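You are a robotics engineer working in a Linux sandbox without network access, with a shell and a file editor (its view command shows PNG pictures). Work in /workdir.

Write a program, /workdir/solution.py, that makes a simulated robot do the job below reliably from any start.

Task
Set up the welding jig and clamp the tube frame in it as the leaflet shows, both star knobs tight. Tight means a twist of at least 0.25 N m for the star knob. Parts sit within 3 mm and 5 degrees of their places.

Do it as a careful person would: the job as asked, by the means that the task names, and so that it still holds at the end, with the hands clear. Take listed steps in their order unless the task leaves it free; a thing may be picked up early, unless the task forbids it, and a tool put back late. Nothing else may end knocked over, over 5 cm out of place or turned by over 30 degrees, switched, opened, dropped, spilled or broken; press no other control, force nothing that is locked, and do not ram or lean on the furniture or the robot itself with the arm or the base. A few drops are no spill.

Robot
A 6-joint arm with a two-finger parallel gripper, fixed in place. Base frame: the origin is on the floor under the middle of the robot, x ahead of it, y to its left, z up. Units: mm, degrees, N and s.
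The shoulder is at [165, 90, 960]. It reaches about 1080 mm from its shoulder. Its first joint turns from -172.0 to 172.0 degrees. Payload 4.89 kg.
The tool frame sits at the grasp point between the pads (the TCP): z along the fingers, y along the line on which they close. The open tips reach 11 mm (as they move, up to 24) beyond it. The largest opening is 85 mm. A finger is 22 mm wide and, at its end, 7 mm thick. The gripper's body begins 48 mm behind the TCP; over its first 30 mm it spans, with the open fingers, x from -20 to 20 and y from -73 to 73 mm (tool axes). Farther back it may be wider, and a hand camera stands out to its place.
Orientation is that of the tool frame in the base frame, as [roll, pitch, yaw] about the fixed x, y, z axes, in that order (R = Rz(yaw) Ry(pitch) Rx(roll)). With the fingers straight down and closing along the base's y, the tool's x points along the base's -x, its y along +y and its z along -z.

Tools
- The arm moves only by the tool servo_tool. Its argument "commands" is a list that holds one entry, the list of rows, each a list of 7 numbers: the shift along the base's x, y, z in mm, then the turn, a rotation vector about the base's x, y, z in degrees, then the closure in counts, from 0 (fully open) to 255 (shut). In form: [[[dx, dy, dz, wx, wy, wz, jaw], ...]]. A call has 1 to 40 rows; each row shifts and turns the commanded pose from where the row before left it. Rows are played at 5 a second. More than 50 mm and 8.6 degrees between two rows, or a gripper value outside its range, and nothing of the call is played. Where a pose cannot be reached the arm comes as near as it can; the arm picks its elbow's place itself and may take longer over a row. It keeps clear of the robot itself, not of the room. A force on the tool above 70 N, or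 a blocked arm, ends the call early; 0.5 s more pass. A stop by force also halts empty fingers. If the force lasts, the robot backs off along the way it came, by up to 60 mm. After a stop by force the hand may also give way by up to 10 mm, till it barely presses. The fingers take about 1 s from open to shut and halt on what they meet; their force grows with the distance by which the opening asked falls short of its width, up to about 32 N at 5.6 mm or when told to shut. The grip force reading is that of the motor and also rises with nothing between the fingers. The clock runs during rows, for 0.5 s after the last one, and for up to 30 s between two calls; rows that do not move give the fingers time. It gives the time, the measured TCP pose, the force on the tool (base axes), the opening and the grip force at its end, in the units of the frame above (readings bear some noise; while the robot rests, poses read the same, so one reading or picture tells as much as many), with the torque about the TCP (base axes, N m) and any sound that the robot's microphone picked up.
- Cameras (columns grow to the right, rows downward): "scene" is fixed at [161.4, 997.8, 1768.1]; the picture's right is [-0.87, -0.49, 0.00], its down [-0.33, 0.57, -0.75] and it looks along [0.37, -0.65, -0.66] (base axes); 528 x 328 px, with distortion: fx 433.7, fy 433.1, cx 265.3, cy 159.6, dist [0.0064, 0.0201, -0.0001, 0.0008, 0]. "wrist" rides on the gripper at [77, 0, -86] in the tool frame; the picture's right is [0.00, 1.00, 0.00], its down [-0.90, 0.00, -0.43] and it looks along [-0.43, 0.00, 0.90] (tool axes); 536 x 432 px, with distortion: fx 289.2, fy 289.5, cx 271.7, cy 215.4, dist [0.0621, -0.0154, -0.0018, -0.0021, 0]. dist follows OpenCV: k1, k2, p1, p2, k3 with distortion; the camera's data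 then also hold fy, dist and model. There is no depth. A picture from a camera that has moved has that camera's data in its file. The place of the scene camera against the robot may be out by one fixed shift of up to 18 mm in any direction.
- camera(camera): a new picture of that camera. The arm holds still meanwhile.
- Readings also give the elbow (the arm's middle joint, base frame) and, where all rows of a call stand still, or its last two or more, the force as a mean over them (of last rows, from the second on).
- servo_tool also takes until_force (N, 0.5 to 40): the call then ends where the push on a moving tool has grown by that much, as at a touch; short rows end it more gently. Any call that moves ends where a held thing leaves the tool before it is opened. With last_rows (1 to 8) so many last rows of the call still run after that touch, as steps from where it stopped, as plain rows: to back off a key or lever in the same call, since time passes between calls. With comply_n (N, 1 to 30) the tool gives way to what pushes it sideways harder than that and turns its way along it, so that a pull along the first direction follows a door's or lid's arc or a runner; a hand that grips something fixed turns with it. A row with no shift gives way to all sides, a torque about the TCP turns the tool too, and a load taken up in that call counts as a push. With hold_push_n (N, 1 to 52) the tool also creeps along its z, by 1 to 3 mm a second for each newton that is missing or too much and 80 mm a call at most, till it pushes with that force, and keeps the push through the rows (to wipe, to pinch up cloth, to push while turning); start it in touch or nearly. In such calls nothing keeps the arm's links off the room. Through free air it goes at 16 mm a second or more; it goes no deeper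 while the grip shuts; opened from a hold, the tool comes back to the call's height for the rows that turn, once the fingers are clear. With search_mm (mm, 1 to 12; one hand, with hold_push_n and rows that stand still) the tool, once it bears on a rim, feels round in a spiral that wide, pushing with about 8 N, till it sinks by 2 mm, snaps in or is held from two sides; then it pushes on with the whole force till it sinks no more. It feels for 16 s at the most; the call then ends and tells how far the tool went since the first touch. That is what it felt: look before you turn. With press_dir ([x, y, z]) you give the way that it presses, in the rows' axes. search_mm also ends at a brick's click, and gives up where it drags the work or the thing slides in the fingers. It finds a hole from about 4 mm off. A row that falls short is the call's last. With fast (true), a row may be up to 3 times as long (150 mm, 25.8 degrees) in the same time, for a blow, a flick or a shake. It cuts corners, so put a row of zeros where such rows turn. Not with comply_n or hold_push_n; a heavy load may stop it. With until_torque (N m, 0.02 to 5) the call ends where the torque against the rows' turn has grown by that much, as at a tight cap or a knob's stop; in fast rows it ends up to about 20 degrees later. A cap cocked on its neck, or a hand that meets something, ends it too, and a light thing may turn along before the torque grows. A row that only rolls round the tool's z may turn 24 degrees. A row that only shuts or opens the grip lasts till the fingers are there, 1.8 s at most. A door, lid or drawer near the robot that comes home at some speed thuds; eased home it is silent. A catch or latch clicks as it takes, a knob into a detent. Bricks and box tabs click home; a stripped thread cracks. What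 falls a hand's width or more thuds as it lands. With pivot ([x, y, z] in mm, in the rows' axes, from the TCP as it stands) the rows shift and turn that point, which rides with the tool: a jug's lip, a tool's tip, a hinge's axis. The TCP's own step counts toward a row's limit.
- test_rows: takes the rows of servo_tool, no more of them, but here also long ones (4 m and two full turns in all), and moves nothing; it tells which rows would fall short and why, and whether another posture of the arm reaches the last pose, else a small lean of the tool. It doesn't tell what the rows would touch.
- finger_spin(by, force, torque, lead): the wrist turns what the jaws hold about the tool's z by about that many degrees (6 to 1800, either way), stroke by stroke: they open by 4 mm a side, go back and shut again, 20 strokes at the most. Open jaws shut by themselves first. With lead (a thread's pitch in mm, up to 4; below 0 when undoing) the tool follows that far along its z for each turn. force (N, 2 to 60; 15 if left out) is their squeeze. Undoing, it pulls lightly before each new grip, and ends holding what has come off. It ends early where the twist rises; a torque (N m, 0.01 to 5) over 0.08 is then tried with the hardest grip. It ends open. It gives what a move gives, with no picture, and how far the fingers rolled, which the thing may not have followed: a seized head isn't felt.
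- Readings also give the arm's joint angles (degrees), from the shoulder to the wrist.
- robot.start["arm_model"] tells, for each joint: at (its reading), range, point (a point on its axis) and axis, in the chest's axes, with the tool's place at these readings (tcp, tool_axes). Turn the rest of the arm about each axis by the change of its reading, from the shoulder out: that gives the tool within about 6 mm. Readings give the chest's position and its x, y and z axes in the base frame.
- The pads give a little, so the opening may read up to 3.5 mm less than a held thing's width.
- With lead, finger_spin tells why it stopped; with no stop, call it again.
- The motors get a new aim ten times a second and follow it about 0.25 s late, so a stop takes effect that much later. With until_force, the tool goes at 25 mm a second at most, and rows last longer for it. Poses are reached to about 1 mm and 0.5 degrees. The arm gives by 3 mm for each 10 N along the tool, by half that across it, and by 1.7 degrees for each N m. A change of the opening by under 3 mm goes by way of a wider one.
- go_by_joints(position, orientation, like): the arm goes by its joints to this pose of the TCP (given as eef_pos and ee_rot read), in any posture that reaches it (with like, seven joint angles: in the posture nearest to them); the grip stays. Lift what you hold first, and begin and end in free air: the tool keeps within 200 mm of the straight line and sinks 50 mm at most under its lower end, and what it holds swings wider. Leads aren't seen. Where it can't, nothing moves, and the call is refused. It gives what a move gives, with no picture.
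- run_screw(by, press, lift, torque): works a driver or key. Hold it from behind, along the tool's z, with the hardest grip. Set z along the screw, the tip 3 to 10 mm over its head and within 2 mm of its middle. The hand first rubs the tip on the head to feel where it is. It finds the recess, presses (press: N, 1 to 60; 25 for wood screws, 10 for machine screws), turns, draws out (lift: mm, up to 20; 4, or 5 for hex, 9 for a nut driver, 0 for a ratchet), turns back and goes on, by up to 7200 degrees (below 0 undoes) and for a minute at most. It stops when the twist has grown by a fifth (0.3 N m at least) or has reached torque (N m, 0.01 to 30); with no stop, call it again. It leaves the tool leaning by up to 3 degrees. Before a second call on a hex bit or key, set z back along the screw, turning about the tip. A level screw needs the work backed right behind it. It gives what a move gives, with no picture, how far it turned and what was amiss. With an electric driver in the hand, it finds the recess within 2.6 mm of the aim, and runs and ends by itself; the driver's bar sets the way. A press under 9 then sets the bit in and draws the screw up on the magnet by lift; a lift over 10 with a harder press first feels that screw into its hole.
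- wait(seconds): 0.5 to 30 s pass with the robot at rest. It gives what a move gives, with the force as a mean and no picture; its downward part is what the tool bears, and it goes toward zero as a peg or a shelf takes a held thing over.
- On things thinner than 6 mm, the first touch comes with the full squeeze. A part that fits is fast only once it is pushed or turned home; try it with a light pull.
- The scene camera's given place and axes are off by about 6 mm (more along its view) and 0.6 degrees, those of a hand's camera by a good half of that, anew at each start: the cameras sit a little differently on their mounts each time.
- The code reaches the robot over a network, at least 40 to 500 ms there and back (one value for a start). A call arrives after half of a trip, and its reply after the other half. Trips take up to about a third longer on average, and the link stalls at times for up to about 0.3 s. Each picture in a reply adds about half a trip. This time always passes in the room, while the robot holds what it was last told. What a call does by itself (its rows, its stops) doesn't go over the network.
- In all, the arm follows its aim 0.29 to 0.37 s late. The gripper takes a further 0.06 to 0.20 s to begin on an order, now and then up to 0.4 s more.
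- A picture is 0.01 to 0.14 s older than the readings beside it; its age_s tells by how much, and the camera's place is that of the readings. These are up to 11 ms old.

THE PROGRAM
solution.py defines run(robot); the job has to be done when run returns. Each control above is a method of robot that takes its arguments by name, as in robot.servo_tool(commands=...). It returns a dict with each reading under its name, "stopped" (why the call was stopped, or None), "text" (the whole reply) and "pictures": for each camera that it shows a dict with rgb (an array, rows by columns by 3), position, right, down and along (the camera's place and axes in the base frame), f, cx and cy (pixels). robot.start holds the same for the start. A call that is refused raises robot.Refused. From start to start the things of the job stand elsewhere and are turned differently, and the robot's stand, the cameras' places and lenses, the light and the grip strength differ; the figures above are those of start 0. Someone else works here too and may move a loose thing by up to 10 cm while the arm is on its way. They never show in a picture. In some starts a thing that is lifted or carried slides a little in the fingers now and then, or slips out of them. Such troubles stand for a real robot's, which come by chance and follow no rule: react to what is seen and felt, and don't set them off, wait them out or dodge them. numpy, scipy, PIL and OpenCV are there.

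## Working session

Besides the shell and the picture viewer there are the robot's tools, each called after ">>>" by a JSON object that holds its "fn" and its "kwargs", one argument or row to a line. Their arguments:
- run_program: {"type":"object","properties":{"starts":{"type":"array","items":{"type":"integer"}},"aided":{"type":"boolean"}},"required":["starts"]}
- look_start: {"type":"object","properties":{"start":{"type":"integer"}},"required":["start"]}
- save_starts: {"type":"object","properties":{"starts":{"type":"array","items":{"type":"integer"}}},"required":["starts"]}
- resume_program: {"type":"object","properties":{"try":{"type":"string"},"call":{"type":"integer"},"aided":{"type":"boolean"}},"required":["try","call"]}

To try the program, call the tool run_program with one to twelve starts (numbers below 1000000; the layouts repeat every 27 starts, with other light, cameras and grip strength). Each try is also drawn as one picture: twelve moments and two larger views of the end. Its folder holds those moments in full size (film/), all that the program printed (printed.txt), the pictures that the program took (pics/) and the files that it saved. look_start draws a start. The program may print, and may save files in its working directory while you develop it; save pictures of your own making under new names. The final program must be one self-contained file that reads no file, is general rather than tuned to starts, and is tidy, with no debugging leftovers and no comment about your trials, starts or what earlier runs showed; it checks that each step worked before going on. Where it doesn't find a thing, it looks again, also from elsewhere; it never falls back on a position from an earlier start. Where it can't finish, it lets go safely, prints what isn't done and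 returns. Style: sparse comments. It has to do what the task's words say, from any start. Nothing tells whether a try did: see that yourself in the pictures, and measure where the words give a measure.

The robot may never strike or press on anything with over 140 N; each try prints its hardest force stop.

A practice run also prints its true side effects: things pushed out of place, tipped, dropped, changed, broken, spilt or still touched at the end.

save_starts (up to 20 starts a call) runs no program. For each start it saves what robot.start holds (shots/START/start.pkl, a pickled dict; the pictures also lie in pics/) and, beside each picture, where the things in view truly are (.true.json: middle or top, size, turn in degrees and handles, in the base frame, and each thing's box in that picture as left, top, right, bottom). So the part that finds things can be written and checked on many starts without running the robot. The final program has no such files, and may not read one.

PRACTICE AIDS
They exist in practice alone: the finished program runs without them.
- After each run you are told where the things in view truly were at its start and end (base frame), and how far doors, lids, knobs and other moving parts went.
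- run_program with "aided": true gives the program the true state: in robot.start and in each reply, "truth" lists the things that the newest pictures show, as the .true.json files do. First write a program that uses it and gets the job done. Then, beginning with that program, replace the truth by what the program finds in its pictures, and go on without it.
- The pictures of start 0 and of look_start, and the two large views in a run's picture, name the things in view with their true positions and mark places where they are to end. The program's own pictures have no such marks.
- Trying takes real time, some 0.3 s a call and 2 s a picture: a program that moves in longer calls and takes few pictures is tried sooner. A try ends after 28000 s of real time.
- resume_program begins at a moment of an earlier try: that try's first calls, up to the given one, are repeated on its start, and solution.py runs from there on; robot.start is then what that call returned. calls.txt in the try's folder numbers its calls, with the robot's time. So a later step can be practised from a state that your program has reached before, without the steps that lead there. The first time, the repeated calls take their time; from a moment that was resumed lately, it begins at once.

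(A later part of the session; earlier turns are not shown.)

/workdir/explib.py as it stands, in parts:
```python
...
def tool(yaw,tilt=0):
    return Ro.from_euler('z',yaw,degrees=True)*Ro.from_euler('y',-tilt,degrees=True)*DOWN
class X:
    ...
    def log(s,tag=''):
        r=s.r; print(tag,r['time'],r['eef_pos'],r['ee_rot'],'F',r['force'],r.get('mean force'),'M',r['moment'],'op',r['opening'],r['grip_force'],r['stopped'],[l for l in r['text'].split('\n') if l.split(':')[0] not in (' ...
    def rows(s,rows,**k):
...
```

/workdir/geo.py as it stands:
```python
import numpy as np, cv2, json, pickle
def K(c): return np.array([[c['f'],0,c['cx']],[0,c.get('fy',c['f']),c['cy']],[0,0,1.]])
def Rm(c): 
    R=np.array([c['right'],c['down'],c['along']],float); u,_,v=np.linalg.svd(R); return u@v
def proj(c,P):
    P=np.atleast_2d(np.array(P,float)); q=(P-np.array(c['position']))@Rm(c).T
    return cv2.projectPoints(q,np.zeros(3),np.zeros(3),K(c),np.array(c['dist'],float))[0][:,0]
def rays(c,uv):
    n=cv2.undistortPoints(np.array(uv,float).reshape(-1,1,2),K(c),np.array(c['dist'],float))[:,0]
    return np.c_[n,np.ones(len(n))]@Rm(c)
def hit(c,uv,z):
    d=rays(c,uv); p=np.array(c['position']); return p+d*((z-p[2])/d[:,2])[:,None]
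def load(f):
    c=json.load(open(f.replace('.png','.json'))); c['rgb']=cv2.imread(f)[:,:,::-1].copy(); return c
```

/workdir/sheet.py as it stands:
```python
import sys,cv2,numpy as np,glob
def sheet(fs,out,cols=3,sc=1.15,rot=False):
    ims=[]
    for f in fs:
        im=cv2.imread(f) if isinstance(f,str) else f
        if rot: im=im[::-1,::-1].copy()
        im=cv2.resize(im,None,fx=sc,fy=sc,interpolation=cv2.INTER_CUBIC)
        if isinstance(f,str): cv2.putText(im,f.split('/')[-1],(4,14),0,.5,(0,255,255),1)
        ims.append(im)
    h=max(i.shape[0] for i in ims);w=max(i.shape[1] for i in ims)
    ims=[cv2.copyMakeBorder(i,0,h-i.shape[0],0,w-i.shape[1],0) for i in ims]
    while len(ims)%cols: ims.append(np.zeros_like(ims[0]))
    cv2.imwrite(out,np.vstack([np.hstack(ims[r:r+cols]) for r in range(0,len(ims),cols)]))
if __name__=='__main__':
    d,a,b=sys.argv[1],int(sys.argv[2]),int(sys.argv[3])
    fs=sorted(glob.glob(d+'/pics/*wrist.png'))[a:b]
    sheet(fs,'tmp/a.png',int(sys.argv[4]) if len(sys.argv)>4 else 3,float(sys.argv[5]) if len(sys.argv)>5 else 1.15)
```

>>> {"fn": "run_program", "kwargs": {
  "starts": [0,27,54,81]
}}

```text
start 0: the program ran to its end; ended at 50 s after 40 calls; force stops 0; side effects: none; picture: runs/007_start0/film.png
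truly, at the start (base frame, mm): stop pin middle [918.0, -245.0, 766.0], turned -56.0 degrees; stop pin middle [576.0, -258.0, 766.0], turned 142.0 degrees; stop pin middle [595.0, -517.0, 766.0], turned -72.0 degrees; stop pin middle [926.0, -174.0, 766.0], turned 36.0 degrees; stop pin middle [878.0, -415.0, 766.0], turned 169.0 degrees; stop pin middle [573.0, -445.0, 766.0], turned -100.0 degrees; long frame tube middle [738.0, 236.0, 752.0], turned -3.0 degrees; short frame tube middle [736.0, 364.0, 752.0], turned 178.0 degrees; locating pin middle [593.0, -140.0, 773.0], turned 41.0 degrees; hinge barrel middle [825.0, -397.0, 751.0], turned 34.0 degrees; bridge clamp middle [732.0, -299.0, 746.0], turned 3.0 degrees; thick washer middle [843.0, -474.0, 745.0], turned 114.0 degrees; long frame tube middle [709.0, 299.0, 752.0], turned 0.0 degrees; short frame tube middle [777.0, 523.0, 752.0], turned 119.0 degrees; locating pin middle [942.0, -352.0, 773.0], turned 96.0 degrees; hinge barrel middle [752.0, -469.0, 751.0], turned -152.0 degrees
truly, at the end (base frame, mm): stop pin middle [918.0, -245.0, 766.0], turned -56.0 degrees; stop pin middle [576.0, -258.0, 766.0], turned 142.0 degrees; stop pin middle [595.0, -517.0, 766.0], turned -72.0 degrees; stop pin middle [926.0, -174.0, 766.0], turned 36.0 degrees; stop pin middle [573.0, -445.0, 766.0], turned -100.0 degrees; long frame tube middle [738.0, 236.0, 752.0], turned -3.0 degrees; short frame tube middle [736.0, 364.0, 752.0], turned 178.0 degrees; locating pin middle [593.0, -140.0, 773.0], turned 41.0 degrees; bridge clamp middle [732.0, -299.0, 746.0], turned 3.0 degrees; thick washer middle [843.0, -474.0, 745.0], turned 114.0 degrees; long frame tube middle [709.0, 299.0, 752.0], turned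 0.0 degrees; short frame tube middle [777.0, 523.0, 752.0], turned 119.0 degrees; locating pin middle [942.0, -352.0, 773.0], turned 96.0 degrees; hinge barrel middle [752.0, -469.0, 751.0], turned -152.0 degrees; bridge clamp middle [840.0, -277.0, 746.0], turned -15.0 degrees; thick washer middle [986.0, -316.0, 745.0], turned 49.0 degrees
y [700.1, 0.0, 950.0] err [-1.1, -1.8, -1.5] [-12.3, 23.1] [91.0, 114.1] 11.0
tiny [700.1, 0.0, 950.0] err [-1.1, -1.8, -1.5] [-12.3, 23.1] [91.0, 114.1] 11.9
tiny [700.1, 0.0, 950.0] err [-1.1, -1.8, -1.4] [-12.3, 23.1] [91.0, 114.1] 12.8
y.3 [700.0, 0.3, 950.0] err [0.0, -0.5, -1.6] [-12.1, 23.3] [90.8, 114.1] 13.8
y.3 [700.0, 0.6, 950.0] err [-0.1, -0.9, -0.6] [-12.1, 23.2] [90.7, 113.9] 14.8
y.3 [700.0, 0.9, 950.0] err [0.8, -0.6, 0.4] [-12.0, 23.3] [90.5, 113.7] 15.7
y.3 [700.0, 1.2, 950.0] err [0.7, 0.0, 0.3] [-12.0, 23.2] [90.6, 113.8] 16.6
y.3 [700.0, 1.5, 950.0] err [0.8, -0.3, 0.3] [-12.0, 23.2] [90.6, 113.8] 17.6
y.3 [700.0, 1.8, 950.0] err [0.7, -0.6, 0.3] [-12.0, 23.2] [90.6, 113.8] 18.6
y.3 [700.0, 2.1, 950.0] err [0.8, 0.5, 0.4] [-11.8, 23.3] [90.5, 113.8] 19.5
y.3 [700.0, 2.4, 950.0] err [0.8, 0.3, 0.4] [-11.8, 23.3] [90.5, 113.8] 20.5
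y.3 [700.0, 2.7, 950.0] err [0.8, -0.1, 0.4] [-11.8, 23.3] [90.5, 113.8] 21.4
y.3 [700.0, 3.0, 950.0] err [0.9, -0.5, 1.5] [-11.8, 23.2] [90.4, 113.6] 22.4
y-.5 [700.0, 2.5, 950.0] err [0.9, -0.1, 1.5] [-11.8, 23.2] [90.4, 113.6] 23.3
y-.5 [700.0, 2.0, 950.0] err [1.4, -0.3, 0.4] [-11.9, 23.3] [90.4, 113.7] 24.3
y-.5 [700.0, 1.5, 950.0] err [1.3, 0.2, 0.5] [-11.9, 23.3] [90.4, 113.7] 25.2
y-.5 [700.0, 1.0, 950.0] err [0.4, 0.2, 0.4] [-12.0, 23.2] [90.6, 113.8] 26.1
y-.5 [700.0, 0.5, 950.0] err [1.0, -0.2, -0.5] [-12.0, 23.3] [90.5, 113.9] 27.1
y-.5 [700.0, 0.0, 950.0] err [1.0, 0.4, 0.5] [-12.0, 23.3] [90.5, 113.7] 28.1
z3 [700, 0, 947] err [1.0, 0.3, 0.5] [-12.0, 23.5] [90.7, 114.2] 29.0
z3 [700, 0, 944] err [0.9, 0.5, 0.3] [-12.0, 23.6] [90.9, 114.6] 29.9
z3 [700, 0, 941] err [1.0, 0.5, 0.3] [-12.0, 23.8] [91.2, 115.0] 30.9
z3 [700, 0, 938] err [0.8, -0.7, -0.2] [-12.1, 23.9] [91.5, 115.5] 31.9
z3 [700, 0, 935] err [0.6, -0.3, -0.1] [-12.1, 24.1] [91.8, 115.9] 32.8
z3 [700, 0, 932] err [1.3, 0.3, 1.1] [-12.0, 24.3] [91.7, 116.1] 33.8
z20 [700, 0, 910] err [0.2, 0.1, 1.0] [-12.1, 25.6] [93.5, 119.1] 36.1
z20 [700, 0, 930] err [-0.2, -1.0, 1.1] [-12.2, 24.2] [92.2, 116.4] 38.2
z20 [700, 0, 910] err [-0.5, 0.9, 1.2] [-12.0, 25.5] [93.6, 119.1] 40.4
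z20 [700, 0, 930] err [-0.5, -0.8, 0.7] [-12.2, 24.2] [92.3, 116.5] 42.5
z20f [700, 0, 910] err [-0.1, 0.5, 0.8] [-12.0, 25.5] [93.6, 119.1] 44.3
z20f [700, 0, 930] err [-0.5, -0.1, 0.6] [-12.1, 24.2] [92.3, 116.5] 46.0
z20f [700, 0, 910] err [-0.3, -0.3, 0.7] [-12.1, 25.5] [93.6, 119.1] 47.8
z20f [700, 0, 930] err [-0.2, -0.1, 0.7] [-12.1, 24.3] [92.2, 116.5] 49.5

start 27: the program ran to its end; ended at 59 s after 40 calls; force stops 0; side effects: none; picture: runs/007_start27/film.png
truly, at the start (base frame, mm): stop pin middle [918.0, -246.0, 766.0], turned -56.0 degrees; stop pin middle [576.0, -258.0, 766.0], turned 142.0 degrees; stop pin middle [595.0, -517.0, 766.0], turned -72.0 degrees; stop pin middle [926.0, -174.0, 766.0], turned 36.0 degrees; stop pin middle [878.0, -416.0, 766.0], turned 169.0 degrees; stop pin middle [573.0, -446.0, 766.0], turned -100.0 degrees; long frame tube middle [738.0, 236.0, 752.0], turned -3.0 degrees; short frame tube middle [736.0, 364.0, 752.0], turned 178.0 degrees; locating pin middle [593.0, -140.0, 773.0], turned 41.0 degrees; hinge barrel middle [825.0, -397.0, 751.0], turned 34.0 degrees; bridge clamp middle [731.0, -299.0, 746.0], turned 3.0 degrees; thick washer middle [842.0, -474.0, 745.0], turned 114.0 degrees; long frame tube middle [709.0, 298.0, 752.0], turned 0.0 degrees; short frame tube middle [777.0, 523.0, 752.0], turned 119.0 degrees; locating pin middle [941.0, -352.0, 773.0], turned 96.0 degrees; hinge barrel middle [752.0, -469.0, 751.0], turned -152.0 degrees
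truly, at the end (base frame, mm): stop pin middle [918.0, -246.0, 766.0], turned -56.0 degrees; stop pin middle [576.0, -258.0, 766.0], turned 142.0 degrees; stop pin middle [595.0, -517.0, 766.0], turned -72.0 degrees; stop pin middle [926.0, -174.0, 766.0], turned 36.0 degrees; stop pin middle [878.0, -416.0, 766.0], turned 169.0 degrees; stop pin middle [573.0, -446.0, 766.0], turned -100.0 degrees; long frame tube middle [738.0, 236.0, 752.0], turned -3.0 degrees; short frame tube middle [736.0, 364.0, 752.0], turned 178.0 degrees; locating pin middle [593.0, -140.0, 773.0], turned 41.0 degrees; hinge barrel middle [825.0, -397.0, 751.0], turned 34.0 degrees; bridge clamp middle [731.0, -299.0, 746.0], turned 3.0 degrees; thick washer middle [842.0, -474.0, 745.0], turned 114.0 degrees; long frame tube middle [709.0, 298.0, 752.0], turned 0.0 degrees; locating pin middle [941.0, -352.0, 773.0], turned 96.0 degrees; hinge barrel middle [752.0, -469.0, 751.0], turned -152.0 degrees; bridge clamp middle [840.0, -278.0, 746.0], turned -15.0 degrees
0.1, 0.0, 950.0] err [-0.6, -0.9, -0.2] [-12.2, 23.2] [90.8, 113.9] 10.5
tiny [700.1, 0.0, 950.0] err [-0.6, -0.9, -0.2] [-12.2, 23.2] [90.8, 113.9] 11.8
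tiny [700.1, 0.0, 950.0] err [-0.6, -0.9, -0.2] [-12.2, 23.2] [90.8, 113.9] 13.0
y.3 [700.0, 0.3, 950.0] err [-0.9, -0.4, -0.2] [-12.1, 23.1] [90.9, 114.0] 14.3
y.3 [700.0, 0.6, 950.0] err [-0.1, -0.1, -0.2] [-12.0, 23.2] [90.7, 113.9] 15.5
y.3 [700.0, 0.9, 950.0] err [-0.2, -0.5, 0.7] [-12.0, 23.1] [90.6, 113.8] 16.8
y.3 [700.0, 1.2, 950.0] err [0.1, 0.3, -0.1] [-11.9, 23.2] [90.7, 113.8] 18.1
y.3 [700.0, 1.5, 950.0] err [0.0, 0.1, -0.1] [-11.9, 23.2] [90.7, 113.8] 19.3
y.3 [700.0, 1.8, 950.0] err [0.0, -0.2, -0.1] [-11.9, 23.2] [90.7, 113.8] 20.6
y.3 [700.0, 2.1, 950.0] err [0.7, 0.0, 0.2] [-11.9, 23.3] [90.5, 113.8] 21.9
y.3 [700.0, 2.4, 950.0] err [0.1, 0.6, -0.1] [-11.8, 23.2] [90.6, 113.8] 23.1
y.3 [700.0, 2.7, 950.0] err [0.1, 0.3, -0.1] [-11.8, 23.2] [90.6, 113.8] 24.4
y.3 [700.0, 3.0, 950.0] err [0.1, 0.0, -0.1] [-11.8, 23.2] [90.6, 113.8] 25.7
y-.5 [700.0, 2.5, 950.0] err [0.1, 0.5, -0.1] [-11.8, 23.2] [90.6, 113.8] 27.0
y-.5 [700.0, 2.0, 950.0] err [0.8, 0.3, 0.2] [-11.9, 23.3] [90.5, 113.8] 28.2
y-.5 [700.0, 1.5, 950.0] err [-0.2, 0.1, 0.1] [-11.9, 23.2] [90.7, 113.9] 29.4
y-.5 [700.0, 1.0, 950.0] err [0.4, -0.2, 0.0] [-12.0, 23.2] [90.6, 113.8] 30.7
y-.5 [700.0, 0.5, 950.0] err [0.4, 0.3, 0.0] [-12.0, 23.2] [90.6, 113.8] 32.0
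y-.5 [700.0, 0.0, 950.0] err [0.4, 0.8, 0.0] [-12.0, 23.2] [90.6, 113.8] 33.2
z3 [700, 0, 947] err [-0.4, 0.3, -0.2] [-12.1, 23.3] [91.0, 114.3] 34.5
z3 [700, 0, 944] err [0.0, -0.6, 0.0] [-12.1, 23.5] [91.1, 114.6] 35.9
z3 [700, 0, 941] err [0.2, 0.2, 0.5] [-12.1, 23.7] [91.3, 115.0] 37.1
z3 [700, 0, 938] err [0.2, 0.3, -0.2] [-12.1, 23.9] [91.6, 115.5] 38.4
z3 [700, 0, 935] err [0.3, 0.1, -0.2] [-12.1, 24.1] [91.8, 115.9] 39.7
z3 [700, 0, 932] err [-0.4, -0.1, -0.8] [-12.1, 24.2] [92.2, 116.4] 40.9
z20 [700, 0, 910] err [0.7, -0.3, -1.0] [-12.1, 25.8] [93.5, 119.3] 43.6
z20 [700, 0, 930] err [0.1, 0.8, 0.0] [-12.0, 24.3] [92.2, 116.6] 46.0
z20 [700, 0, 910] err [0.3, 0.0, 0.3] [-12.1, 25.6] [93.5, 119.1] 48.5
z20 [700, 0, 930] err [0.9, 0.6, -0.3] [-12.0, 24.5] [92.1, 116.6] 51.0
z20f [700, 0, 910] err [0.7, 0.3, 0.4] [-12.0, 25.7] [93.4, 119.1] 53.0
z20f [700, 0, 930] err [0.2, 0.3, -0.5] [-12.1, 24.4] [92.2, 116.6] 55.1
z20f [700, 0, 910] err [-0.2, -0.7, -0.2] [-12.1, 25.6] [93.6, 119.2] 57.2
z20f [700, 0, 930] err [-0.5, -0.6, 0.8] [-12.1, 24.2] [92.2, 116.5] 59.3

start 54: the program ran to its end; ended at 52 s after 40 calls; force stops 0; side effects: none; picture: runs/007_start54/film.png
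truly, at the start (base frame, mm): stop pin middle [918.0, -245.0, 766.0], turned -56.0 degrees; stop pin middle [576.0, -258.0, 766.0], turned 142.0 degrees; stop pin middle [595.0, -517.0, 766.0], turned -72.0 degrees; stop pin middle [926.0, -174.0, 766.0], turned 36.0 degrees; stop pin middle [878.0, -415.0, 766.0], turned 169.0 degrees; stop pin middle [573.0, -445.0, 766.0], turned -100.0 degrees; long frame tube middle [738.0, 236.0, 752.0], turned -3.0 degrees; short frame tube middle [736.0, 364.0, 752.0], turned 178.0 degrees; locating pin middle [593.0, -140.0, 773.0], turned 41.0 degrees; hinge barrel middle [825.0, -397.0, 751.0], turned 34.0 degrees; bridge clamp middle [732.0, -299.0, 746.0], turned 3.0 degrees; thick washer middle [843.0, -474.0, 745.0], turned 114.0 degrees; long frame tube middle [709.0, 299.0, 752.0], turned 0.0 degrees; short frame tube middle [777.0, 523.0, 752.0], turned 119.0 degrees; locating pin middle [942.0, -352.0, 773.0], turned 96.0 degrees; hinge barrel middle [752.0, -469.0, 751.0], turned -152.0 degrees
truly, at the end (base frame, mm): stop pin middle [918.0, -245.0, 766.0], turned -56.0 degrees; stop pin middle [576.0, -258.0, 766.0], turned 142.0 degrees; stop pin middle [595.0, -517.0, 766.0], turned -72.0 degrees; stop pin middle [926.0, -174.0, 766.0], turned 36.0 degrees; stop pin middle [878.0, -415.0, 766.0], turned 169.0 degrees; stop pin middle [573.0, -445.0, 766.0], turned -100.0 degrees; long frame tube middle [738.0, 236.0, 752.0], turned -3.0 degrees; short frame tube middle [736.0, 364.0, 752.0], turned 178.0 degrees; locating pin middle [593.0, -140.0, 773.0], turned 41.0 degrees; bridge clamp middle [732.0, -299.0, 746.0], turned 3.0 degrees; long frame tube middle [709.0, 299.0, 752.0], turned 0.0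 degrees; short frame tube middle [777.0, 523.0, 752.0], turned 119.0 degrees; locating pin middle [942.0, -352.0, 773.0], turned 96.0 degrees; hinge barrel middle [752.0, -469.0, 751.0], turned -152.0 degrees; bridge clamp middle [840.0, -277.0, 746.0], turned -15.0 degrees; star knob middle [909.0, 425.0, 753.0], turned 94.0 degrees
950.0] err [-0.3, 0.2, -0.1] [-12.1, 23.1] [90.7, 113.9] 9.2
tiny [700.1, 0.0, 950.0] err [-0.4, 0.2, -0.1] [-12.1, 23.1] [90.7, 113.9] 10.3
tiny [700.1, 0.0, 950.0] err [-0.3, 0.2, -0.1] [-12.1, 23.1] [90.7, 113.9] 11.4
y.3 [700.0, 0.3, 950.0] err [-0.2, -0.1, -0.1] [-12.1, 23.1] [90.7, 113.9] 12.5
y.3 [700.0, 0.6, 950.0] err [-0.2, -0.4, -0.1] [-12.1, 23.1] [90.7, 113.9] 13.6
y.3 [700.0, 0.9, 950.0] err [-0.2, -0.7, -0.1] [-12.1, 23.1] [90.7, 113.9] 14.6
y.3 [700.0, 1.2, 950.0] err [0.4, 0.4, -0.2] [-12.0, 23.2] [90.6, 113.8] 15.7
y.3 [700.0, 1.5, 950.0] err [0.3, 0.1, -0.2] [-12.0, 23.2] [90.6, 113.8] 16.7
y.3 [700.0, 1.8, 950.0] err [0.3, -0.2, -0.2] [-12.0, 23.2] [90.6, 113.8] 17.8
y.3 [700.0, 2.1, 950.0] err [0.3, -0.5, -0.2] [-12.0, 23.2] [90.6, 113.8] 18.9
y.3 [700.0, 2.4, 950.0] err [0.0, -0.2, 0.0] [-11.9, 23.2] [90.7, 113.9] 19.9
y.3 [700.0, 2.7, 950.0] err [0.0, -0.6, 0.0] [-11.9, 23.2] [90.7, 113.9] 21.0
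y.3 [700.0, 3.0, 950.0] err [0.0, -0.9, 0.0] [-11.9, 23.2] [90.7, 113.9] 22.1
y-.5 [700.0, 2.5, 950.0] err [0.0, -0.4, 0.0] [-11.9, 23.2] [90.7, 113.9] 23.1
y-.5 [700.0, 2.0, 950.0] err [0.0, 0.1, 0.0] [-11.9, 23.2] [90.7, 113.9] 24.2
y-.5 [700.0, 1.5, 950.0] err [0.4, -0.3, 0.1] [-12.0, 23.2] [90.6, 113.8] 25.3
y-.5 [700.0, 1.0, 950.0] err [0.4, 0.2, 0.1] [-12.0, 23.2] [90.6, 113.8] 26.3
y-.5 [700.0, 0.5, 950.0] err [-0.5, -0.3, 0.0] [-12.1, 23.1] [90.8, 113.9] 27.5
y-.5 [700.0, 0.0, 950.0] err [-0.4, 0.2, 0.0] [-12.1, 23.1] [90.7, 113.9] 28.6
z3 [700, 0, 947] err [-0.5, 0.1, -0.2] [-12.1, 23.3] [91.0, 114.3] 29.7
z3 [700, 0, 944] err [-0.4, 0.2, 0.0] [-12.1, 23.5] [91.2, 114.7] 30.8
z3 [700, 0, 941] err [-0.3, 0.1, -0.1] [-12.1, 23.7] [91.5, 115.1] 31.8
z3 [700, 0, 938] err [-0.3, 0.0, -0.4] [-12.1, 23.8] [91.7, 115.5] 32.9
z3 [700, 0, 935] err [-0.3, 0.1, -0.5] [-12.1, 24.0] [91.9, 116.0] 34.0
z3 [700, 0, 932] err [-0.4, -0.0, -0.4] [-12.1, 24.2] [92.1, 116.3] 35.1
z20 [700, 0, 910] err [-0.3, 0.3, -0.1] [-12.1, 25.5] [93.7, 119.3] 37.6
z20 [700, 0, 930] err [0.2, 0.4, -0.2] [-12.0, 24.4] [92.2, 116.6] 39.9
z20 [700, 0, 910] err [0.4, 0.3, -0.6] [-12.1, 25.7] [93.6, 119.3] 42.2
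z20 [700, 0, 930] err [0.0, -0.2, 0.0] [-12.1, 24.3] [92.2, 116.6] 44.4
z20f [700, 0, 910] err [0.1, -0.2, 0.2] [-12.1, 25.6] [93.6, 119.2] 46.3
z20f [700, 0, 930] err [-0.2, -0.6, -0.3] [-12.1, 24.3] [92.3, 116.6] 48.1
z20f [700, 0, 910] err [-0.2, -0.1, -0.2] [-12.1, 25.6] [93.6, 119.2] 50.0
z20f [700, 0, 930] err [-0.3, -0.1, 0.4] [-12.1, 24.3] [92.3, 116.6] 51.9

start 81: the program ran to its end; ended at 50 s after 40 calls; force stops 0; side effects: none; picture: runs/007_start81/film.png
truly, at the start (base frame, mm): stop pin middle [918.0, -246.0, 766.0], turned -56.0 degrees; stop pin middle [576.0, -258.0, 766.0], turned 142.0 degrees; stop pin middle [595.0, -517.0, 766.0], turned -72.0 degrees; stop pin middle [926.0, -174.0, 766.0], turned 36.0 degrees; stop pin middle [878.0, -416.0, 766.0], turned 169.0 degrees; stop pin middle [573.0, -446.0, 766.0], turned -100.0 degrees; long frame tube middle [738.0, 236.0, 752.0], turned -3.0 degrees; short frame tube middle [736.0, 364.0, 752.0], turned 178.0 degrees; locating pin middle [593.0, -140.0, 773.0], turned 41.0 degrees; hinge barrel middle [825.0, -397.0, 751.0], turned 34.0 degrees; bridge clamp middle [731.0, -299.0, 746.0], turned 3.0 degrees; thick washer middle [842.0, -474.0, 745.0], turned 114.0 degrees; long frame tube middle [709.0, 298.0, 752.0], turned 0.0 degrees; locating pin middle [941.0, -352.0, 773.0], turned 96.0 degrees; hinge barrel middle [752.0, -469.0, 751.0], turned -152.0 degrees; bridge clamp middle [840.0, -278.0, 746.0], turned -15.0 degrees
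truly, at the end (base frame, mm): stop pin middle [918.0, -246.0, 766.0], turned -56.0 degrees; stop pin middle [576.0, -258.0, 766.0], turned 142.0 degrees; stop pin middle [595.0, -517.0, 766.0], turned -72.0 degrees; stop pin middle [926.0, -174.0, 766.0], turned 36.0 degrees; stop pin middle [878.0, -416.0, 766.0], turned 169.0 degrees; stop pin middle [573.0, -446.0, 766.0], turned -100.0 degrees; long frame tube middle [738.0, 236.0, 752.0], turned -3.0 degrees; short frame tube middle [736.0, 364.0, 752.0], turned 178.0 degrees; locating pin middle [593.0, -140.0, 773.0], turned 41.0 degrees; bridge clamp middle [731.0, -299.0, 746.0], turned 3.0 degrees; long frame tube middle [709.0, 298.0, 752.0], turned 0.0 degrees; locating pin middle [941.0, -352.0, 773.0], turned 96.0 degrees; bridge clamp middle [840.0, -278.0, 746.0], turned -15.0 degrees; thick washer middle [986.0, -316.0, 745.0], turned 49.0 degrees; star knob middle [910.0, 424.0, 753.0], turned 94.0 degrees; star knob middle [673.0, 536.0, 753.0], turned -109.0 degrees
0] err [-3.4, -1.6, 1.2] [-12.3, 22.7] [91.2, 113.9] 8.9
tiny [700.1, 0.0, 950.0] err [-3.5, -1.6, 1.2] [-12.3, 22.7] [91.2, 113.9] 9.9
tiny [700.1, 0.0, 950.0] err [-3.5, -1.6, 1.2] [-12.3, 22.7] [91.2, 113.9] 10.9
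y.3 [700.0, 0.3, 950.0] err [-2.7, -0.4, 0.3] [-12.2, 22.8] [91.1, 114.0] 11.9
y.3 [700.0, 0.6, 950.0] err [-1.8, 0.0, 0.6] [-12.1, 22.9] [91.0, 113.9] 13.0
y.3 [700.0, 0.9, 950.0] err [-0.9, -0.1, 0.6] [-12.0, 23.0] [90.8, 113.8] 14.0
y.3 [700.0, 1.2, 950.0] err [-0.8, -0.3, 0.6] [-12.0, 23.0] [90.8, 113.9] 15.0
y.3 [700.0, 1.5, 950.0] err [-0.8, -0.6, 0.6] [-12.0, 23.0] [90.8, 113.9] 16.0
y.3 [700.0, 1.8, 950.0] err [-1.1, 0.2, 0.6] [-11.9, 23.0] [90.9, 113.9] 17.0
y.3 [700.0, 2.1, 950.0] err [-1.1, -0.1, 0.6] [-11.9, 23.0] [90.8, 113.9] 18.0
y.3 [700.0, 2.4, 950.0] err [-1.1, -0.4, 0.6] [-11.9, 23.0] [90.8, 113.9] 19.1
y.3 [700.0, 2.7, 950.0] err [-0.3, 0.3, -0.5] [-11.8, 23.2] [90.8, 114.0] 20.1
y.3 [700.0, 3.0, 950.0] err [-0.5, -0.3, -0.2] [-11.9, 23.1] [90.8, 113.9] 21.1
y-.5 [700.0, 2.5, 950.0] err [-0.5, 0.3, -0.2] [-11.8, 23.1] [90.8, 113.9] 22.1
y-.5 [700.0, 2.0, 950.0] err [-1.5, -0.5, 1.0] [-12.0, 23.0] [90.9, 113.9] 23.1
y-.5 [700.0, 1.5, 950.0] err [-1.5, 0.0, 1.0] [-12.0, 23.0] [90.9, 113.9] 24.1
y-.5 [700.0, 1.0, 950.0] err [-0.3, -0.3, 0.9] [-12.0, 23.1] [90.7, 113.8] 25.1
y-.5 [700.0, 0.5, 950.0] err [-1.2, -0.1, 0.9] [-12.1, 23.0] [90.9, 113.9] 26.1
y-.5 [700.0, 0.0, 950.0] err [-0.8, -0.3, 0.9] [-12.1, 23.0] [90.8, 113.8] 27.2
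z3 [700, 0, 947] err [-1.0, -0.6, -0.4] [-12.1, 23.2] [91.1, 114.4] 28.2
z3 [700, 0, 944] err [-0.1, -0.3, -0.4] [-12.1, 23.5] [91.2, 114.7] 29.2
z3 [700, 0, 941] err [-0.3, -0.4, 0.0] [-12.1, 23.6] [91.5, 115.1] 30.2
z3 [700, 0, 938] err [-0.4, -0.3, -0.3] [-12.1, 23.8] [91.7, 115.6] 31.2
z3 [700, 0, 935] err [-0.3, -0.4, 0.9] [-12.1, 23.9] [91.9, 115.8] 32.2
z3 [700, 0, 932] err [0.7, -0.1, 0.4] [-12.1, 24.3] [91.9, 116.2] 33.3
z20 [700, 0, 910] err [0.3, -0.0, 0.5] [-12.1, 25.6] [93.5, 119.1] 35.7
z20 [700, 0, 930] err [0.0, 0.7, -0.8] [-12.0, 24.4] [92.3, 116.7] 37.9
z20 [700, 0, 910] err [0.0, -0.2, 0.1] [-12.1, 25.5] [93.6, 119.2] 40.1
z20 [700, 0, 930] err [-0.9, 0.9, -0.1] [-12.0, 24.2] [92.4, 116.7] 42.3
z20f [700, 0, 910] err [-0.3, -0.1, 0.0] [-12.1, 25.5] [93.7, 119.2] 44.2
z20f [700, 0, 930] err [0.4, -0.6, 0.1] [-12.1, 24.4] [92.2, 116.6] 46.0
z20f [700, 0, 910] err [0.3, -0.6, 1.2] [-12.1, 25.5] [93.5, 119.0] 47.8
z20f [700, 0, 930] err [0.2, -0.1, 0.1] [-12.1, 24.3] [92.2, 116.6] 49.6
```

```bash
cd /workdir; ls runs; paste <(cut -c1-62 runs/007_start0/printed.txt) <(cut -d' ' -f5-8 runs/008_start27/printed.txt) <(cut -d' ' -f5-8 runs/009_start54/printed.txt) <(cut -d' ' -f5-8 runs/010_start81/printed.txt)
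```

```text
002_start1
004_start0
005_start0
006_start0
007_start0
007_start27
007_start54
007_start81
 [700, 0, 950] err [-1.1, -1.7, -1.4] [-12.3, 23.1] [91.0, 114			
zero [700, 0, 950] err [-1.0, -1.8, -1.4] [-12.3, 23.1] [91.0,			
zero [700, 0, 950] err [-1.0, -1.8, -1.4] [-12.3, 23.1] [91.0,			
zero [700, 0, 950] err [-1.0, -1.8, -1.4] [-12.3, 23.1] [91.0,			
tiny [700.0, 0.0, 950.0] err [-1.0, -1.8, -1.4] [-12.3, 23.1] 			
tiny [700.0, 0.0, 950.0] err [-1.0, -1.8, -1.4] [-12.3, 23.1] 			
tiny [700.1, 0.0, 950.0] err [-1.1, -1.8, -1.5] [-12.3, 23.1] 			
tiny [700.1, 0.0, 950.0] err [-1.1, -1.8, -1.5] [-12.3, 23.1] 			
tiny [700.1, 0.0, 950.0] err [-1.1, -1.8, -1.5] [-12.3, 23.1] 			
tiny [700.1, 0.0, 950.0] err [-1.1, -1.8, -1.4] [-12.3, 23.1] 			
y.3 [700.0, 0.3, 950.0] err [0.0, -0.5, -1.6] [-12.1, 23.3] [9			
y.3 [700.0, 0.6, 950.0] err [-0.1, -0.9, -0.6] [-12.1, 23.2] [			
y.3 [700.0, 0.9, 950.0] err [0.8, -0.6, 0.4] [-12.0, 23.3] [90			
y.3 [700.0, 1.2, 950.0] err [0.7, 0.0, 0.3] [-12.0, 23.2] [90.			
y.3 [700.0, 1.5, 950.0] err [0.8, -0.3, 0.3] [-12.0, 23.2] [90			
y.3 [700.0, 1.8, 950.0] err [0.7, -0.6, 0.3] [-12.0, 23.2] [90			
y.3 [700.0, 2.1, 950.0] err [0.8, 0.5, 0.4] [-11.8, 23.3] [90.			
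y.3 [700.0, 2.4, 950.0] err [0.8, 0.3, 0.4] [-11.8, 23.3] [90.			
y.3 [700.0, 2.7, 950.0] err [0.8, -0.1, 0.4] [-11.8, 23.3] [90			
y.3 [700.0, 3.0, 950.0] err [0.9, -0.5, 1.5] [-11.8, 23.2] [90			
y-.5 [700.0, 2.5, 950.0] err [0.9, -0.1, 1.5] [-11.8, 23.2] [9			
y-.5 [700.0, 2.0, 950.0] err [1.4, -0.3, 0.4] [-11.9, 23.3] [9			
y-.5 [700.0, 1.5, 950.0] err [1.3, 0.2, 0.5] [-11.9, 23.3] [90			
y-.5 [700.0, 1.0, 950.0] err [0.4, 0.2, 0.4] [-12.0, 23.2] [90			
y-.5 [700.0, 0.5, 950.0] err [1.0, -0.2, -0.5] [-12.0, 23.3] [			
y-.5 [700.0, 0.0, 950.0] err [1.0, 0.4, 0.5] [-12.0, 23.3] [90			
z3 [700, 0, 947] err [1.0, 0.3, 0.5] [-12.0, 23.5] [90.7, 114.			
z3 [700, 0, 944] err [0.9, 0.5, 0.3] [-12.0, 23.6] [90.9, 114.			
z3 [700, 0, 941] err [1.0, 0.5, 0.3] [-12.0, 23.8] [91.2, 115.			
z3 [700, 0, 938] err [0.8, -0.7, -0.2] [-12.1, 23.9] [91.5, 11			
z3 [700, 0, 935] err [0.6, -0.3, -0.1] [-12.1, 24.1] [91.8, 11			
z3 [700, 0, 932] err [1.3, 0.3, 1.1] [-12.0, 24.3] [91.7, 116.			
z20 [700, 0, 910] err [0.2, 0.1, 1.0] [-12.1, 25.6] [93.5, 119			
z20 [700, 0, 930] err [-0.2, -1.0, 1.1] [-12.2, 24.2] [92.2, 1			
z20 [700, 0, 910] err [-0.5, 0.9, 1.2] [-12.0, 25.5] [93.6, 11			
z20 [700, 0, 930] err [-0.5, -0.8, 0.7] [-12.2, 24.2] [92.3, 1			
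z20f [700, 0, 910] err [-0.1, 0.5, 0.8] [-12.0, 25.5] [93.6, 1			
z20f [700, 0, 930] err [-0.5, -0.1, 0.6] [-12.1, 24.2] [92.3, 			
z20f [700, 0, 910] err [-0.3, -0.3, 0.7] [-12.1, 25.5] [93.6, 			
z20f [700, 0, 930] err [-0.2, -0.1, 0.7] [-12.1, 24.3] [92.2, 			cut: runs/008_start27/printed.txt: No such file or directory
cut: runs/010_start81/printed.txt: No such file or directory
cut: runs/009_start54/printed.txt: No such file or directory
```

```bash
cd /workdir
python3 -c "
from geo import *
from sheet import sheet
import glob
fs=sorted(glob.glob('runs/006_start0/pics/*wrist.png'))
sheet(fs[1:],'tmp/a.png',5,0.72)
"
```

```text
(no output)
```

View /workdir/tmp/a.png

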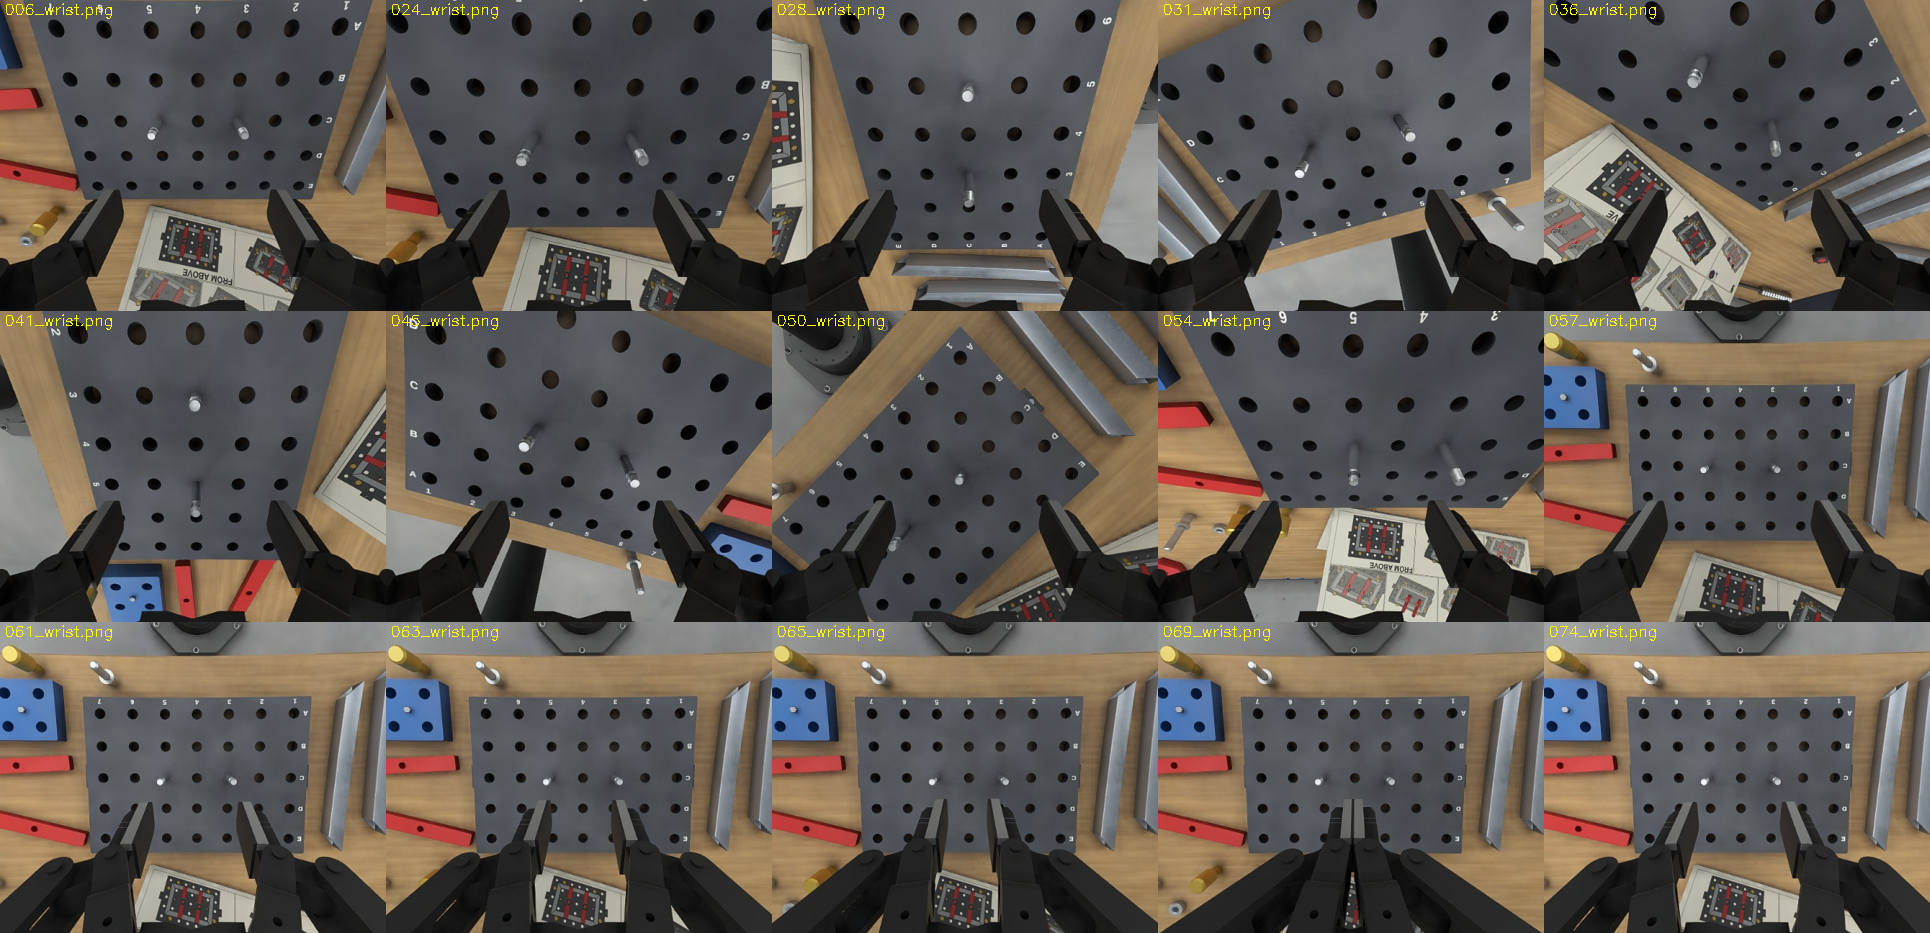

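```bash
cd /workdir; mkdir -p src; cat > src/a_base.py <<'E'
"""Sets up the welding jig as its leaflet shows and clamps the tube frame in it."""
import itertools
from dataclasses import dataclass, field

import cv2
import numpy as np
from scipy import ndimage
from scipy.optimize import least_squares
from scipy.spatial.transform import Rotation

UP = np.array([0.0, 0.0, 1.0])
TOOL_DOWN = np.diag([-1.0, 1.0, -1.0])
CAMERA_AT = np.array([77.0, 0.0, -86.0])
CAMERA_LEAN = 25.5

# The jig's frame: origin in the middle of the plate's top, x from row A to row E, y from column 7 to column 1.
PITCH = 50.0
HOLE_RADIUS = 8.0
PLATE_HALF = np.array([125.0, 175.0])
PLATE_HEIGHT = 35.0
ROWS = "ABCDE"
STUDS = ("C3", "C5")
HOLES = [r + str(c) for r in ROWS for c in range(1, 8) if r + str(c) not in STUDS]


class Trouble(Exception):
    """A step could not be done."""


def unit(v):
    v = np.asarray(v, float)
    return v / np.maximum(np.linalg.norm(v, axis=-1, keepdims=True), 1e-9)


def turn(axis, degrees):
    return Rotation.from_rotvec(unit(axis) * np.radians(degrees)).as_matrix()


def turn_between(a, b):
    """Rotation vector in degrees that takes orientation a to b."""
    return Rotation.from_matrix(b @ a.T).as_rotvec(degrees=True)


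def heading(v):
    return np.degrees(np.arctan2(v[1], v[0]))


def wrap(degrees, period=360.0):
    return (degrees + period / 2) % period - period / 2


def level(degrees):
    return np.array([np.cos(np.radians(degrees)), np.sin(np.radians(degrees)), 0.0])


def tool_axes(yaw, lean=0.0):
    """Fingers down, camera facing along yaw; a positive lean swings the fingers that way."""
    return turn(UP, yaw) @ turn([0, 1, 0], -lean) @ TOOL_DOWN


def ring(radius, z=0.0, n=24):
    a = np.arange(n) * 2 * np.pi / n
    return np.c_[radius * np.cos(a), radius * np.sin(a), np.full(n, float(z))]


def box(xs, ys, zs):
    return np.array(list(itertools.product(xs, ys, zs)), float)


def hole_at(name):
    return np.array([(ROWS.index(name[0]) - 2) * PITCH, (4 - int(name[1])) * PITCH, 0.0])


@dataclass
class Pose:
    p: np.ndarray
    R: np.ndarray = field(default_factory=lambda: np.eye(3))

    def __call__(self, points):
        return np.asarray(points, float) @ self.R.T + self.p

    def __matmul__(self, other):
        return Pose(self(other.p), self.R @ other.R)

    def inverse(self):
        return Pose(-self.R.T @ self.p, self.R.T)

    def moved(self, shift):
        return Pose(self.p + shift, self.R)


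def tip_reach(opening):
    """How far the finger tips reach beyond the TCP at this opening."""
    return min(np.sqrt(57.0 ** 2 - (opening / 2 - 5.0) ** 2) - 32.0, 24.0)


def hand_blocks(opening):
    """Convex blocks, in the tool frame, that together cover the fingers and the gripper's body."""
    w, tip = opening / 2, tip_reach(opening)
    blocks = []
    for s in (-1, 1):
        pad = box((-11, 11), (s * w, s * (w + 7)), (tip,))
        root = box((-11, 11), (s * w, s * (w + 14)), (tip - 38,))
        joint = box((-14, 14), (s * (w - 1), s * (w + 31)), (tip - 44, tip - 56))
        knuckle = box((-20, 20), (s * 6, s * 73), (-70, -85))
        blocks += [np.vstack([pad, root]), np.vstack([root, joint]), np.vstack([joint, knuckle])]
    return blocks + [box((-20, 20), (-32, 32), (-48, -85))]


class View:
    """One picture of the wrist camera, with its pose corrected by the calibrated mount error."""

    def __init__(self, picture, mount, tool=None, opening=None):
        self.rgb = np.asarray(picture["rgb"], np.float32)
        self.size = np.array(self.rgb.shape[1::-1])
        self.focal = np.array([picture["f"], picture.get("fy", picture["f"])], float)
        self.centre = np.array([picture["cx"], picture["cy"]], float)
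        self.dist = np.array(picture.get("dist", np.zeros(5)), float)
        axes = np.array([picture["right"], picture["down"], picture["along"]], float).T
        self.given = Pose(np.array(picture["position"], float), Rotation.from_matrix(axes).as_matrix())
        self.remount(mount)
        self.clear = np.ones(self.rgb.shape[:2], np.uint8)
        if tool is not None:
            self.clear = 1 - cv2.dilate(self.draw([tool(b) for b in hand_blocks(opening)]), np.ones((7, 7)))

    def remount(self, mount):
        self.pose = self.given @ Pose(mount[:3], Rotation.from_rotvec(mount[3:], degrees=True).as_matrix())

    def project(self, points):
        q = (np.asarray(points, float) - self.pose.p) @ self.pose.R
        xy = q[..., :2] / np.maximum(q[..., 2:], 1.0)
        x, y = xy[..., 0], xy[..., 1]
        r2 = np.minimum(x * x + y * y, 2.0)
        k1, k2, p1, p2, k3 = self.dist
        gain = 1 + r2 * (k1 + r2 * (k2 + r2 * k3))
        xc, yc = np.clip(x, -1.5, 1.5), np.clip(y, -1.5, 1.5)
        u = x * gain + 2 * p1 * xc * yc + p2 * (r2 + 2 * xc * xc)
        v = y * gain + p1 * (r2 + 2 * yc * yc) + 2 * p2 * xc * yc
        return np.clip(np.stack([u, v], -1) * self.focal + self.centre, -4000, 4000)

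    def rays(self, pixels):
        matrix = np.array([[self.focal[0], 0, self.centre[0]], [0, self.focal[1], self.centre[1]], [0, 0, 1]])
        xy = cv2.undistortPoints(np.array(pixels, float).reshape(-1, 1, 2), matrix, self.dist)[:, 0]
        return unit(np.c_[xy, np.ones(len(xy))] @ self.pose.R.T)

    def on_level(self, pixels, z):
        d = self.rays(pixels)
        return self.pose.p + d * ((z - self.pose.p[2]) / np.minimum(d[:, 2], -1e-3))[:, None]

    def sample(self, image, pixels):
        uv = np.asarray(pixels, np.float32)
        grid = uv if uv.ndim == 3 else uv.reshape(-1, 1, 2)
        out = cv2.remap(image, grid[..., 0], grid[..., 1], cv2.INTER_LINEAR, borderMode=cv2.BORDER_CONSTANT)
        return out.reshape(uv.shape[:-1] + image.shape[2:])

    def sees(self, pixels):
        return self.sample(self.clear.astype(np.float32), pixels) > 0.99

    def draw(self, blocks):
        """Mask of the pixels that these convex blocks cover."""
        mask = np.zeros(self.rgb.shape[:2], np.uint8)
        for block in blocks:
            hull = cv2.convexHull(np.round(self.project(block) * 16).astype(np.int32))
            cv2.fillConvexPoly(mask, hull, 1, shift=4)
        return mask

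    def edges(self, pixels, normals, reach, image=None):
        """Offset along each normal to the strongest colour step within reach, and that step's strength."""
        steps = np.arange(-reach - 1.0, reach + 1.01, 0.25)
        lines = pixels[:, None] + normals[:, None] * steps[None, :, None]
        values = self.sample(self.rgb if image is None else image, lines)
        slope = ndimage.gaussian_filter1d(values.reshape(len(pixels), len(steps), -1), 2.5, axis=1, order=1)
        strength = 4 * np.linalg.norm(slope, axis=2)
        best = 4 + np.argmax((strength * np.exp(-0.25 * (steps / reach) ** 2))[:, 4:-4], axis=1)
        i = np.arange(len(pixels))
        before, at, after = strength[i, best - 1], strength[i, best], strength[i, best + 1]
        bend = before - 2 * at + after
        offset = steps[best] + 0.25 * np.clip(0.5 * (before - after) / np.minimum(bend, -1e-6), -1, 1)
        good = (best > 4) & (best < len(steps) - 5) & self.sees(lines[:, 0]) & self.sees(lines[:, -1])
        return offset, np.where(good, at, 0.0)


def outward_normals(outline):
    """Unit normals of a closed pixel outline that runs round a convex or star-shaped figure."""
    tangent = np.roll(outline, -1, -2) - np.roll(outline, 1, -2)
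    normals = unit(np.stack([tangent[..., 1], -tangent[..., 0]], -1))
    outward = np.sum(normals * (outline - outline.mean(-2, keepdims=True)), (-1, -2), keepdims=True)
    return normals * np.sign(outward)

E
cat > src/b_plate.py <<'E'

def dark_spots(view, z):
    """Places on the level z that look like holes in a dark grey plate."""
    step = 2.0
    middle = view.on_level([view.centre], z)[0]
    offsets = np.arange(-550, 551, step)
    grid = np.dstack(np.meshgrid(middle[0] + offsets, middle[1] + offsets, indexing="ij") + (np.full((len(offsets),) * 2, z),))
    pixels = view.project(grid)
    colour = view.sample(view.rgb, pixels) + 6.0
    shade = np.log(colour.mean(2))
    around = cv2.medianBlur(np.clip(shade * 45, 0, 255).astype(np.uint8), 17) / 45.0
    depth = around - cv2.GaussianBlur(shade, (0, 0), 1.6)
    wide = cv2.GaussianBlur(colour, (0, 0), 7.0)
    grey = np.log(wide.max(2) / wide.min(2)) < 0.55
    seen = cv2.erode(view.sees(pixels).astype(np.uint8), np.ones((11, 11))) > 0
    peaks = (depth == ndimage.maximum_filter(depth, 13)) & (depth > 0.25) & grey & seen
    return grid[peaks][:, :2]


def find_plate(view, z):
    """The hole lattice in a picture: (pose, holes matched, whether all rows and columns show), or None."""
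    spots = dark_spots(view, z)
    best = None
    for a, b in itertools.combinations(range(len(spots)), 2):
        if abs(np.linalg.norm(spots[b] - spots[a]) - PITCH) > 5:
            continue
        origin, along = complex(*spots[a]), complex(*(spots[b] - spots[a]))
        places = spots[:, 0] + 1j * spots[:, 1]
        for span in (1.6, 3.2, 7.5):
            cells = (places - origin) / along
            whole = np.round(cells)
            near = (np.abs(cells - whole) < 0.12) & (np.abs(cells) < span)
            if near.sum() < 4:
                break
            along, origin = np.linalg.lstsq(np.c_[whole[near], np.ones(near.sum())], places[near], rcond=None)[0]
        else:
            if best is None or near.sum() > len(best[0]):
                best = whole[near], origin, along
    if best is None or len(best[0]) < 12:
        return None
    cells, origin, along = best
    windows = []
    for quarter, i, j in itertools.product((1, 1j), range(-7, 8), range(-7, 8)):
        local = (cells - complex(i, j)) / quarter
        inside = local[(np.abs(local.real) < 2.5) & (np.abs(local.imag) < 3.5)]
        if len(inside):
            windows.append((len(inside), -abs(inside.mean()), complex(i, j), quarter, inside))
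    count, _, middle, quarter, inside = max(windows, key=lambda w: w[:2])
    centre, across = origin + along * middle, along * quarter
    complete = count >= 25 and np.ptp(inside.real) > 3.5 and np.ptp(inside.imag) > 5.5
    z = view.pose.p[2] - (view.pose.p[2] - z) * PITCH / abs(along)
    centre = view.pose.p[:2] + (np.array([centre.real, centre.imag]) - view.pose.p[:2]) * PITCH / abs(along)
    yaw = np.degrees(np.angle(across))
    if level(yaw)[:2] @ centre < 0:
        yaw += 180
    return Pose(np.r_[centre, z], turn(UP, yaw)), count, complete


def hole_rims(view, jig, names, reach):
    """Measured middles of these holes in the picture, as (points in the jig's frame, pixels)."""
    places, pixels = [], []
    grey = view.rgb.mean(2)
    for name in names:
        outline = view.project(jig(hole_at(name) + ring(HOLE_RADIUS)))
        normals = outward_normals(outline)
        shift = np.zeros(2)
        for search in (reach, 2.0):
            offset, strength = view.edges(outline + shift, normals, search, grey)
            good = strength > max(0.3 * np.median(strength), 2.0)
            if good.sum() < 21:
                break
            design = np.c_[normals, np.ones(len(normals))][good]
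            answer = np.linalg.lstsq(design, offset[good], rcond=None)[0]
            shift = shift + answer[:2]
        else:
            if np.std(design @ answer - offset[good]) < 0.25 and abs(answer[2]) < 0.8:
                places.append(hole_at(name))
                pixels.append(view.project(jig(hole_at(name))) + shift)
    return np.reshape(places, (-1, 3)), np.reshape(pixels, (-1, 2))


def calibrate(views, jig, mount):
    """Fits the jig's pose and the camera's mount error to the holes in these pictures."""
    def unpack(x):
        for view in views:
            view.remount(x[4:])
        return Pose(x[:3], turn(UP, x[3]))

    def misfit(x):
        pose = unpack(x)
        errors = [(v.project(pose(places)) - pixels).ravel() for v, (places, pixels) in zip(views, found)]
        return np.concatenate(errors + [x[4:7] * 0.1, x[7:] * 1.0])

    x = np.r_[jig.p, heading(jig.R[:, 0]), mount]
    for reach in (6.0, 4.0, 2.5):
        found = [hole_rims(view, unpack(x), HOLES, reach) for view in views]
        fit = least_squares(misfit, x, loss="soft_l1", f_scale=0.3)
        x = fit.x
    return unpack(x), x[4:], [len(places) for places, _ in found], np.sqrt(np.mean(fit.fun ** 2))

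E
cat > dev.py <<'E'
import glob,pickle,json,cv2,numpy as np,time
for _f in sorted(glob.glob('/workdir/src/[a-y]_*.py')): exec(compile(open(_f).read(),_f,'exec'))
from sheet import sheet
def tool_of(r): return Pose(np.array(r['eef_pos'],float),Rotation.from_euler('xyz',r['ee_rot'],degrees=True).as_matrix())
def vload(f,mount=np.zeros(6)):
    r=pickle.load(open(f,'rb')); return View(r['pictures']['wrist'],mount,tool_of(r),r['opening'])
def bgr(v): return np.ascontiguousarray(v.rgb[:,:,::-1].astype(np.uint8))
def cont(im,m,c=(0,255,0)): cv2.drawContours(im,cv2.findContours(m.astype(np.uint8),cv2.RETR_LIST,cv2.CHAIN_APPROX_NONE)[0],-1,c,1); return im
E
cat > t1.py <<'E'
from dev import *
V=[vload(f) for f in sorted(glob.glob('runs/006_start0/s0*.pkl'))]
sheet([cont(bgr(v),v.clear)[200:] for v in (V[0],V[10],V[12],V[13])],'tmp/a.png',2,1.5)
for v in V[:10]:
    t=time.time(); r=find_plate(v,775); print(r and (r[0].p.round(1),heading(r[0].R[:,0]).round(1),r[1:]),round(time.time()-t,2))
jig=find_plate(V[9],775)[0]
for sel in (V[:10],V[:5],V[5:10]):
    j,m,n,e=calibrate(sel,jig,np.zeros(6)); print(j.p.round(2),heading(j.R[:,0]).round(2),m.round(2),n,e)
j,m,n,e=calibrate(V[:10],jig,np.zeros(6))
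for v in V[:10]:
    P,px=hole_rims(v,j,HOLES,2.5); d=v.on_level(px,j.p[2])-j(P); print(d.mean(0).round(2),d.std(0).round(2))
E
python3 t1.py
```

```text
Traceback (most recent call last):
  File "/workdir/t1.py", line 2, in <module>
    V=[vload(f) for f in sorted(glob.glob('runs/006_start0/s0*.pkl'))]
       ~~~~~^^^
  File "/workdir/dev.py", line 6, in vload
    r=pickle.load(open(f,'rb')); return View(r['pictures']['wrist'],mount,tool_of(r),r['opening'])
                                                                          ~~~~~~~^^^
  File "/workdir/dev.py", line 4, in tool_of
    def tool_of(r): return Pose(np.array(r['eef_pos'],float),Rotation.from_euler('xyz',r['ee_rot'],degrees=True).as_matrix())
                                         ~^^^^^^^^^^^
KeyError: 'eef_pos'
```

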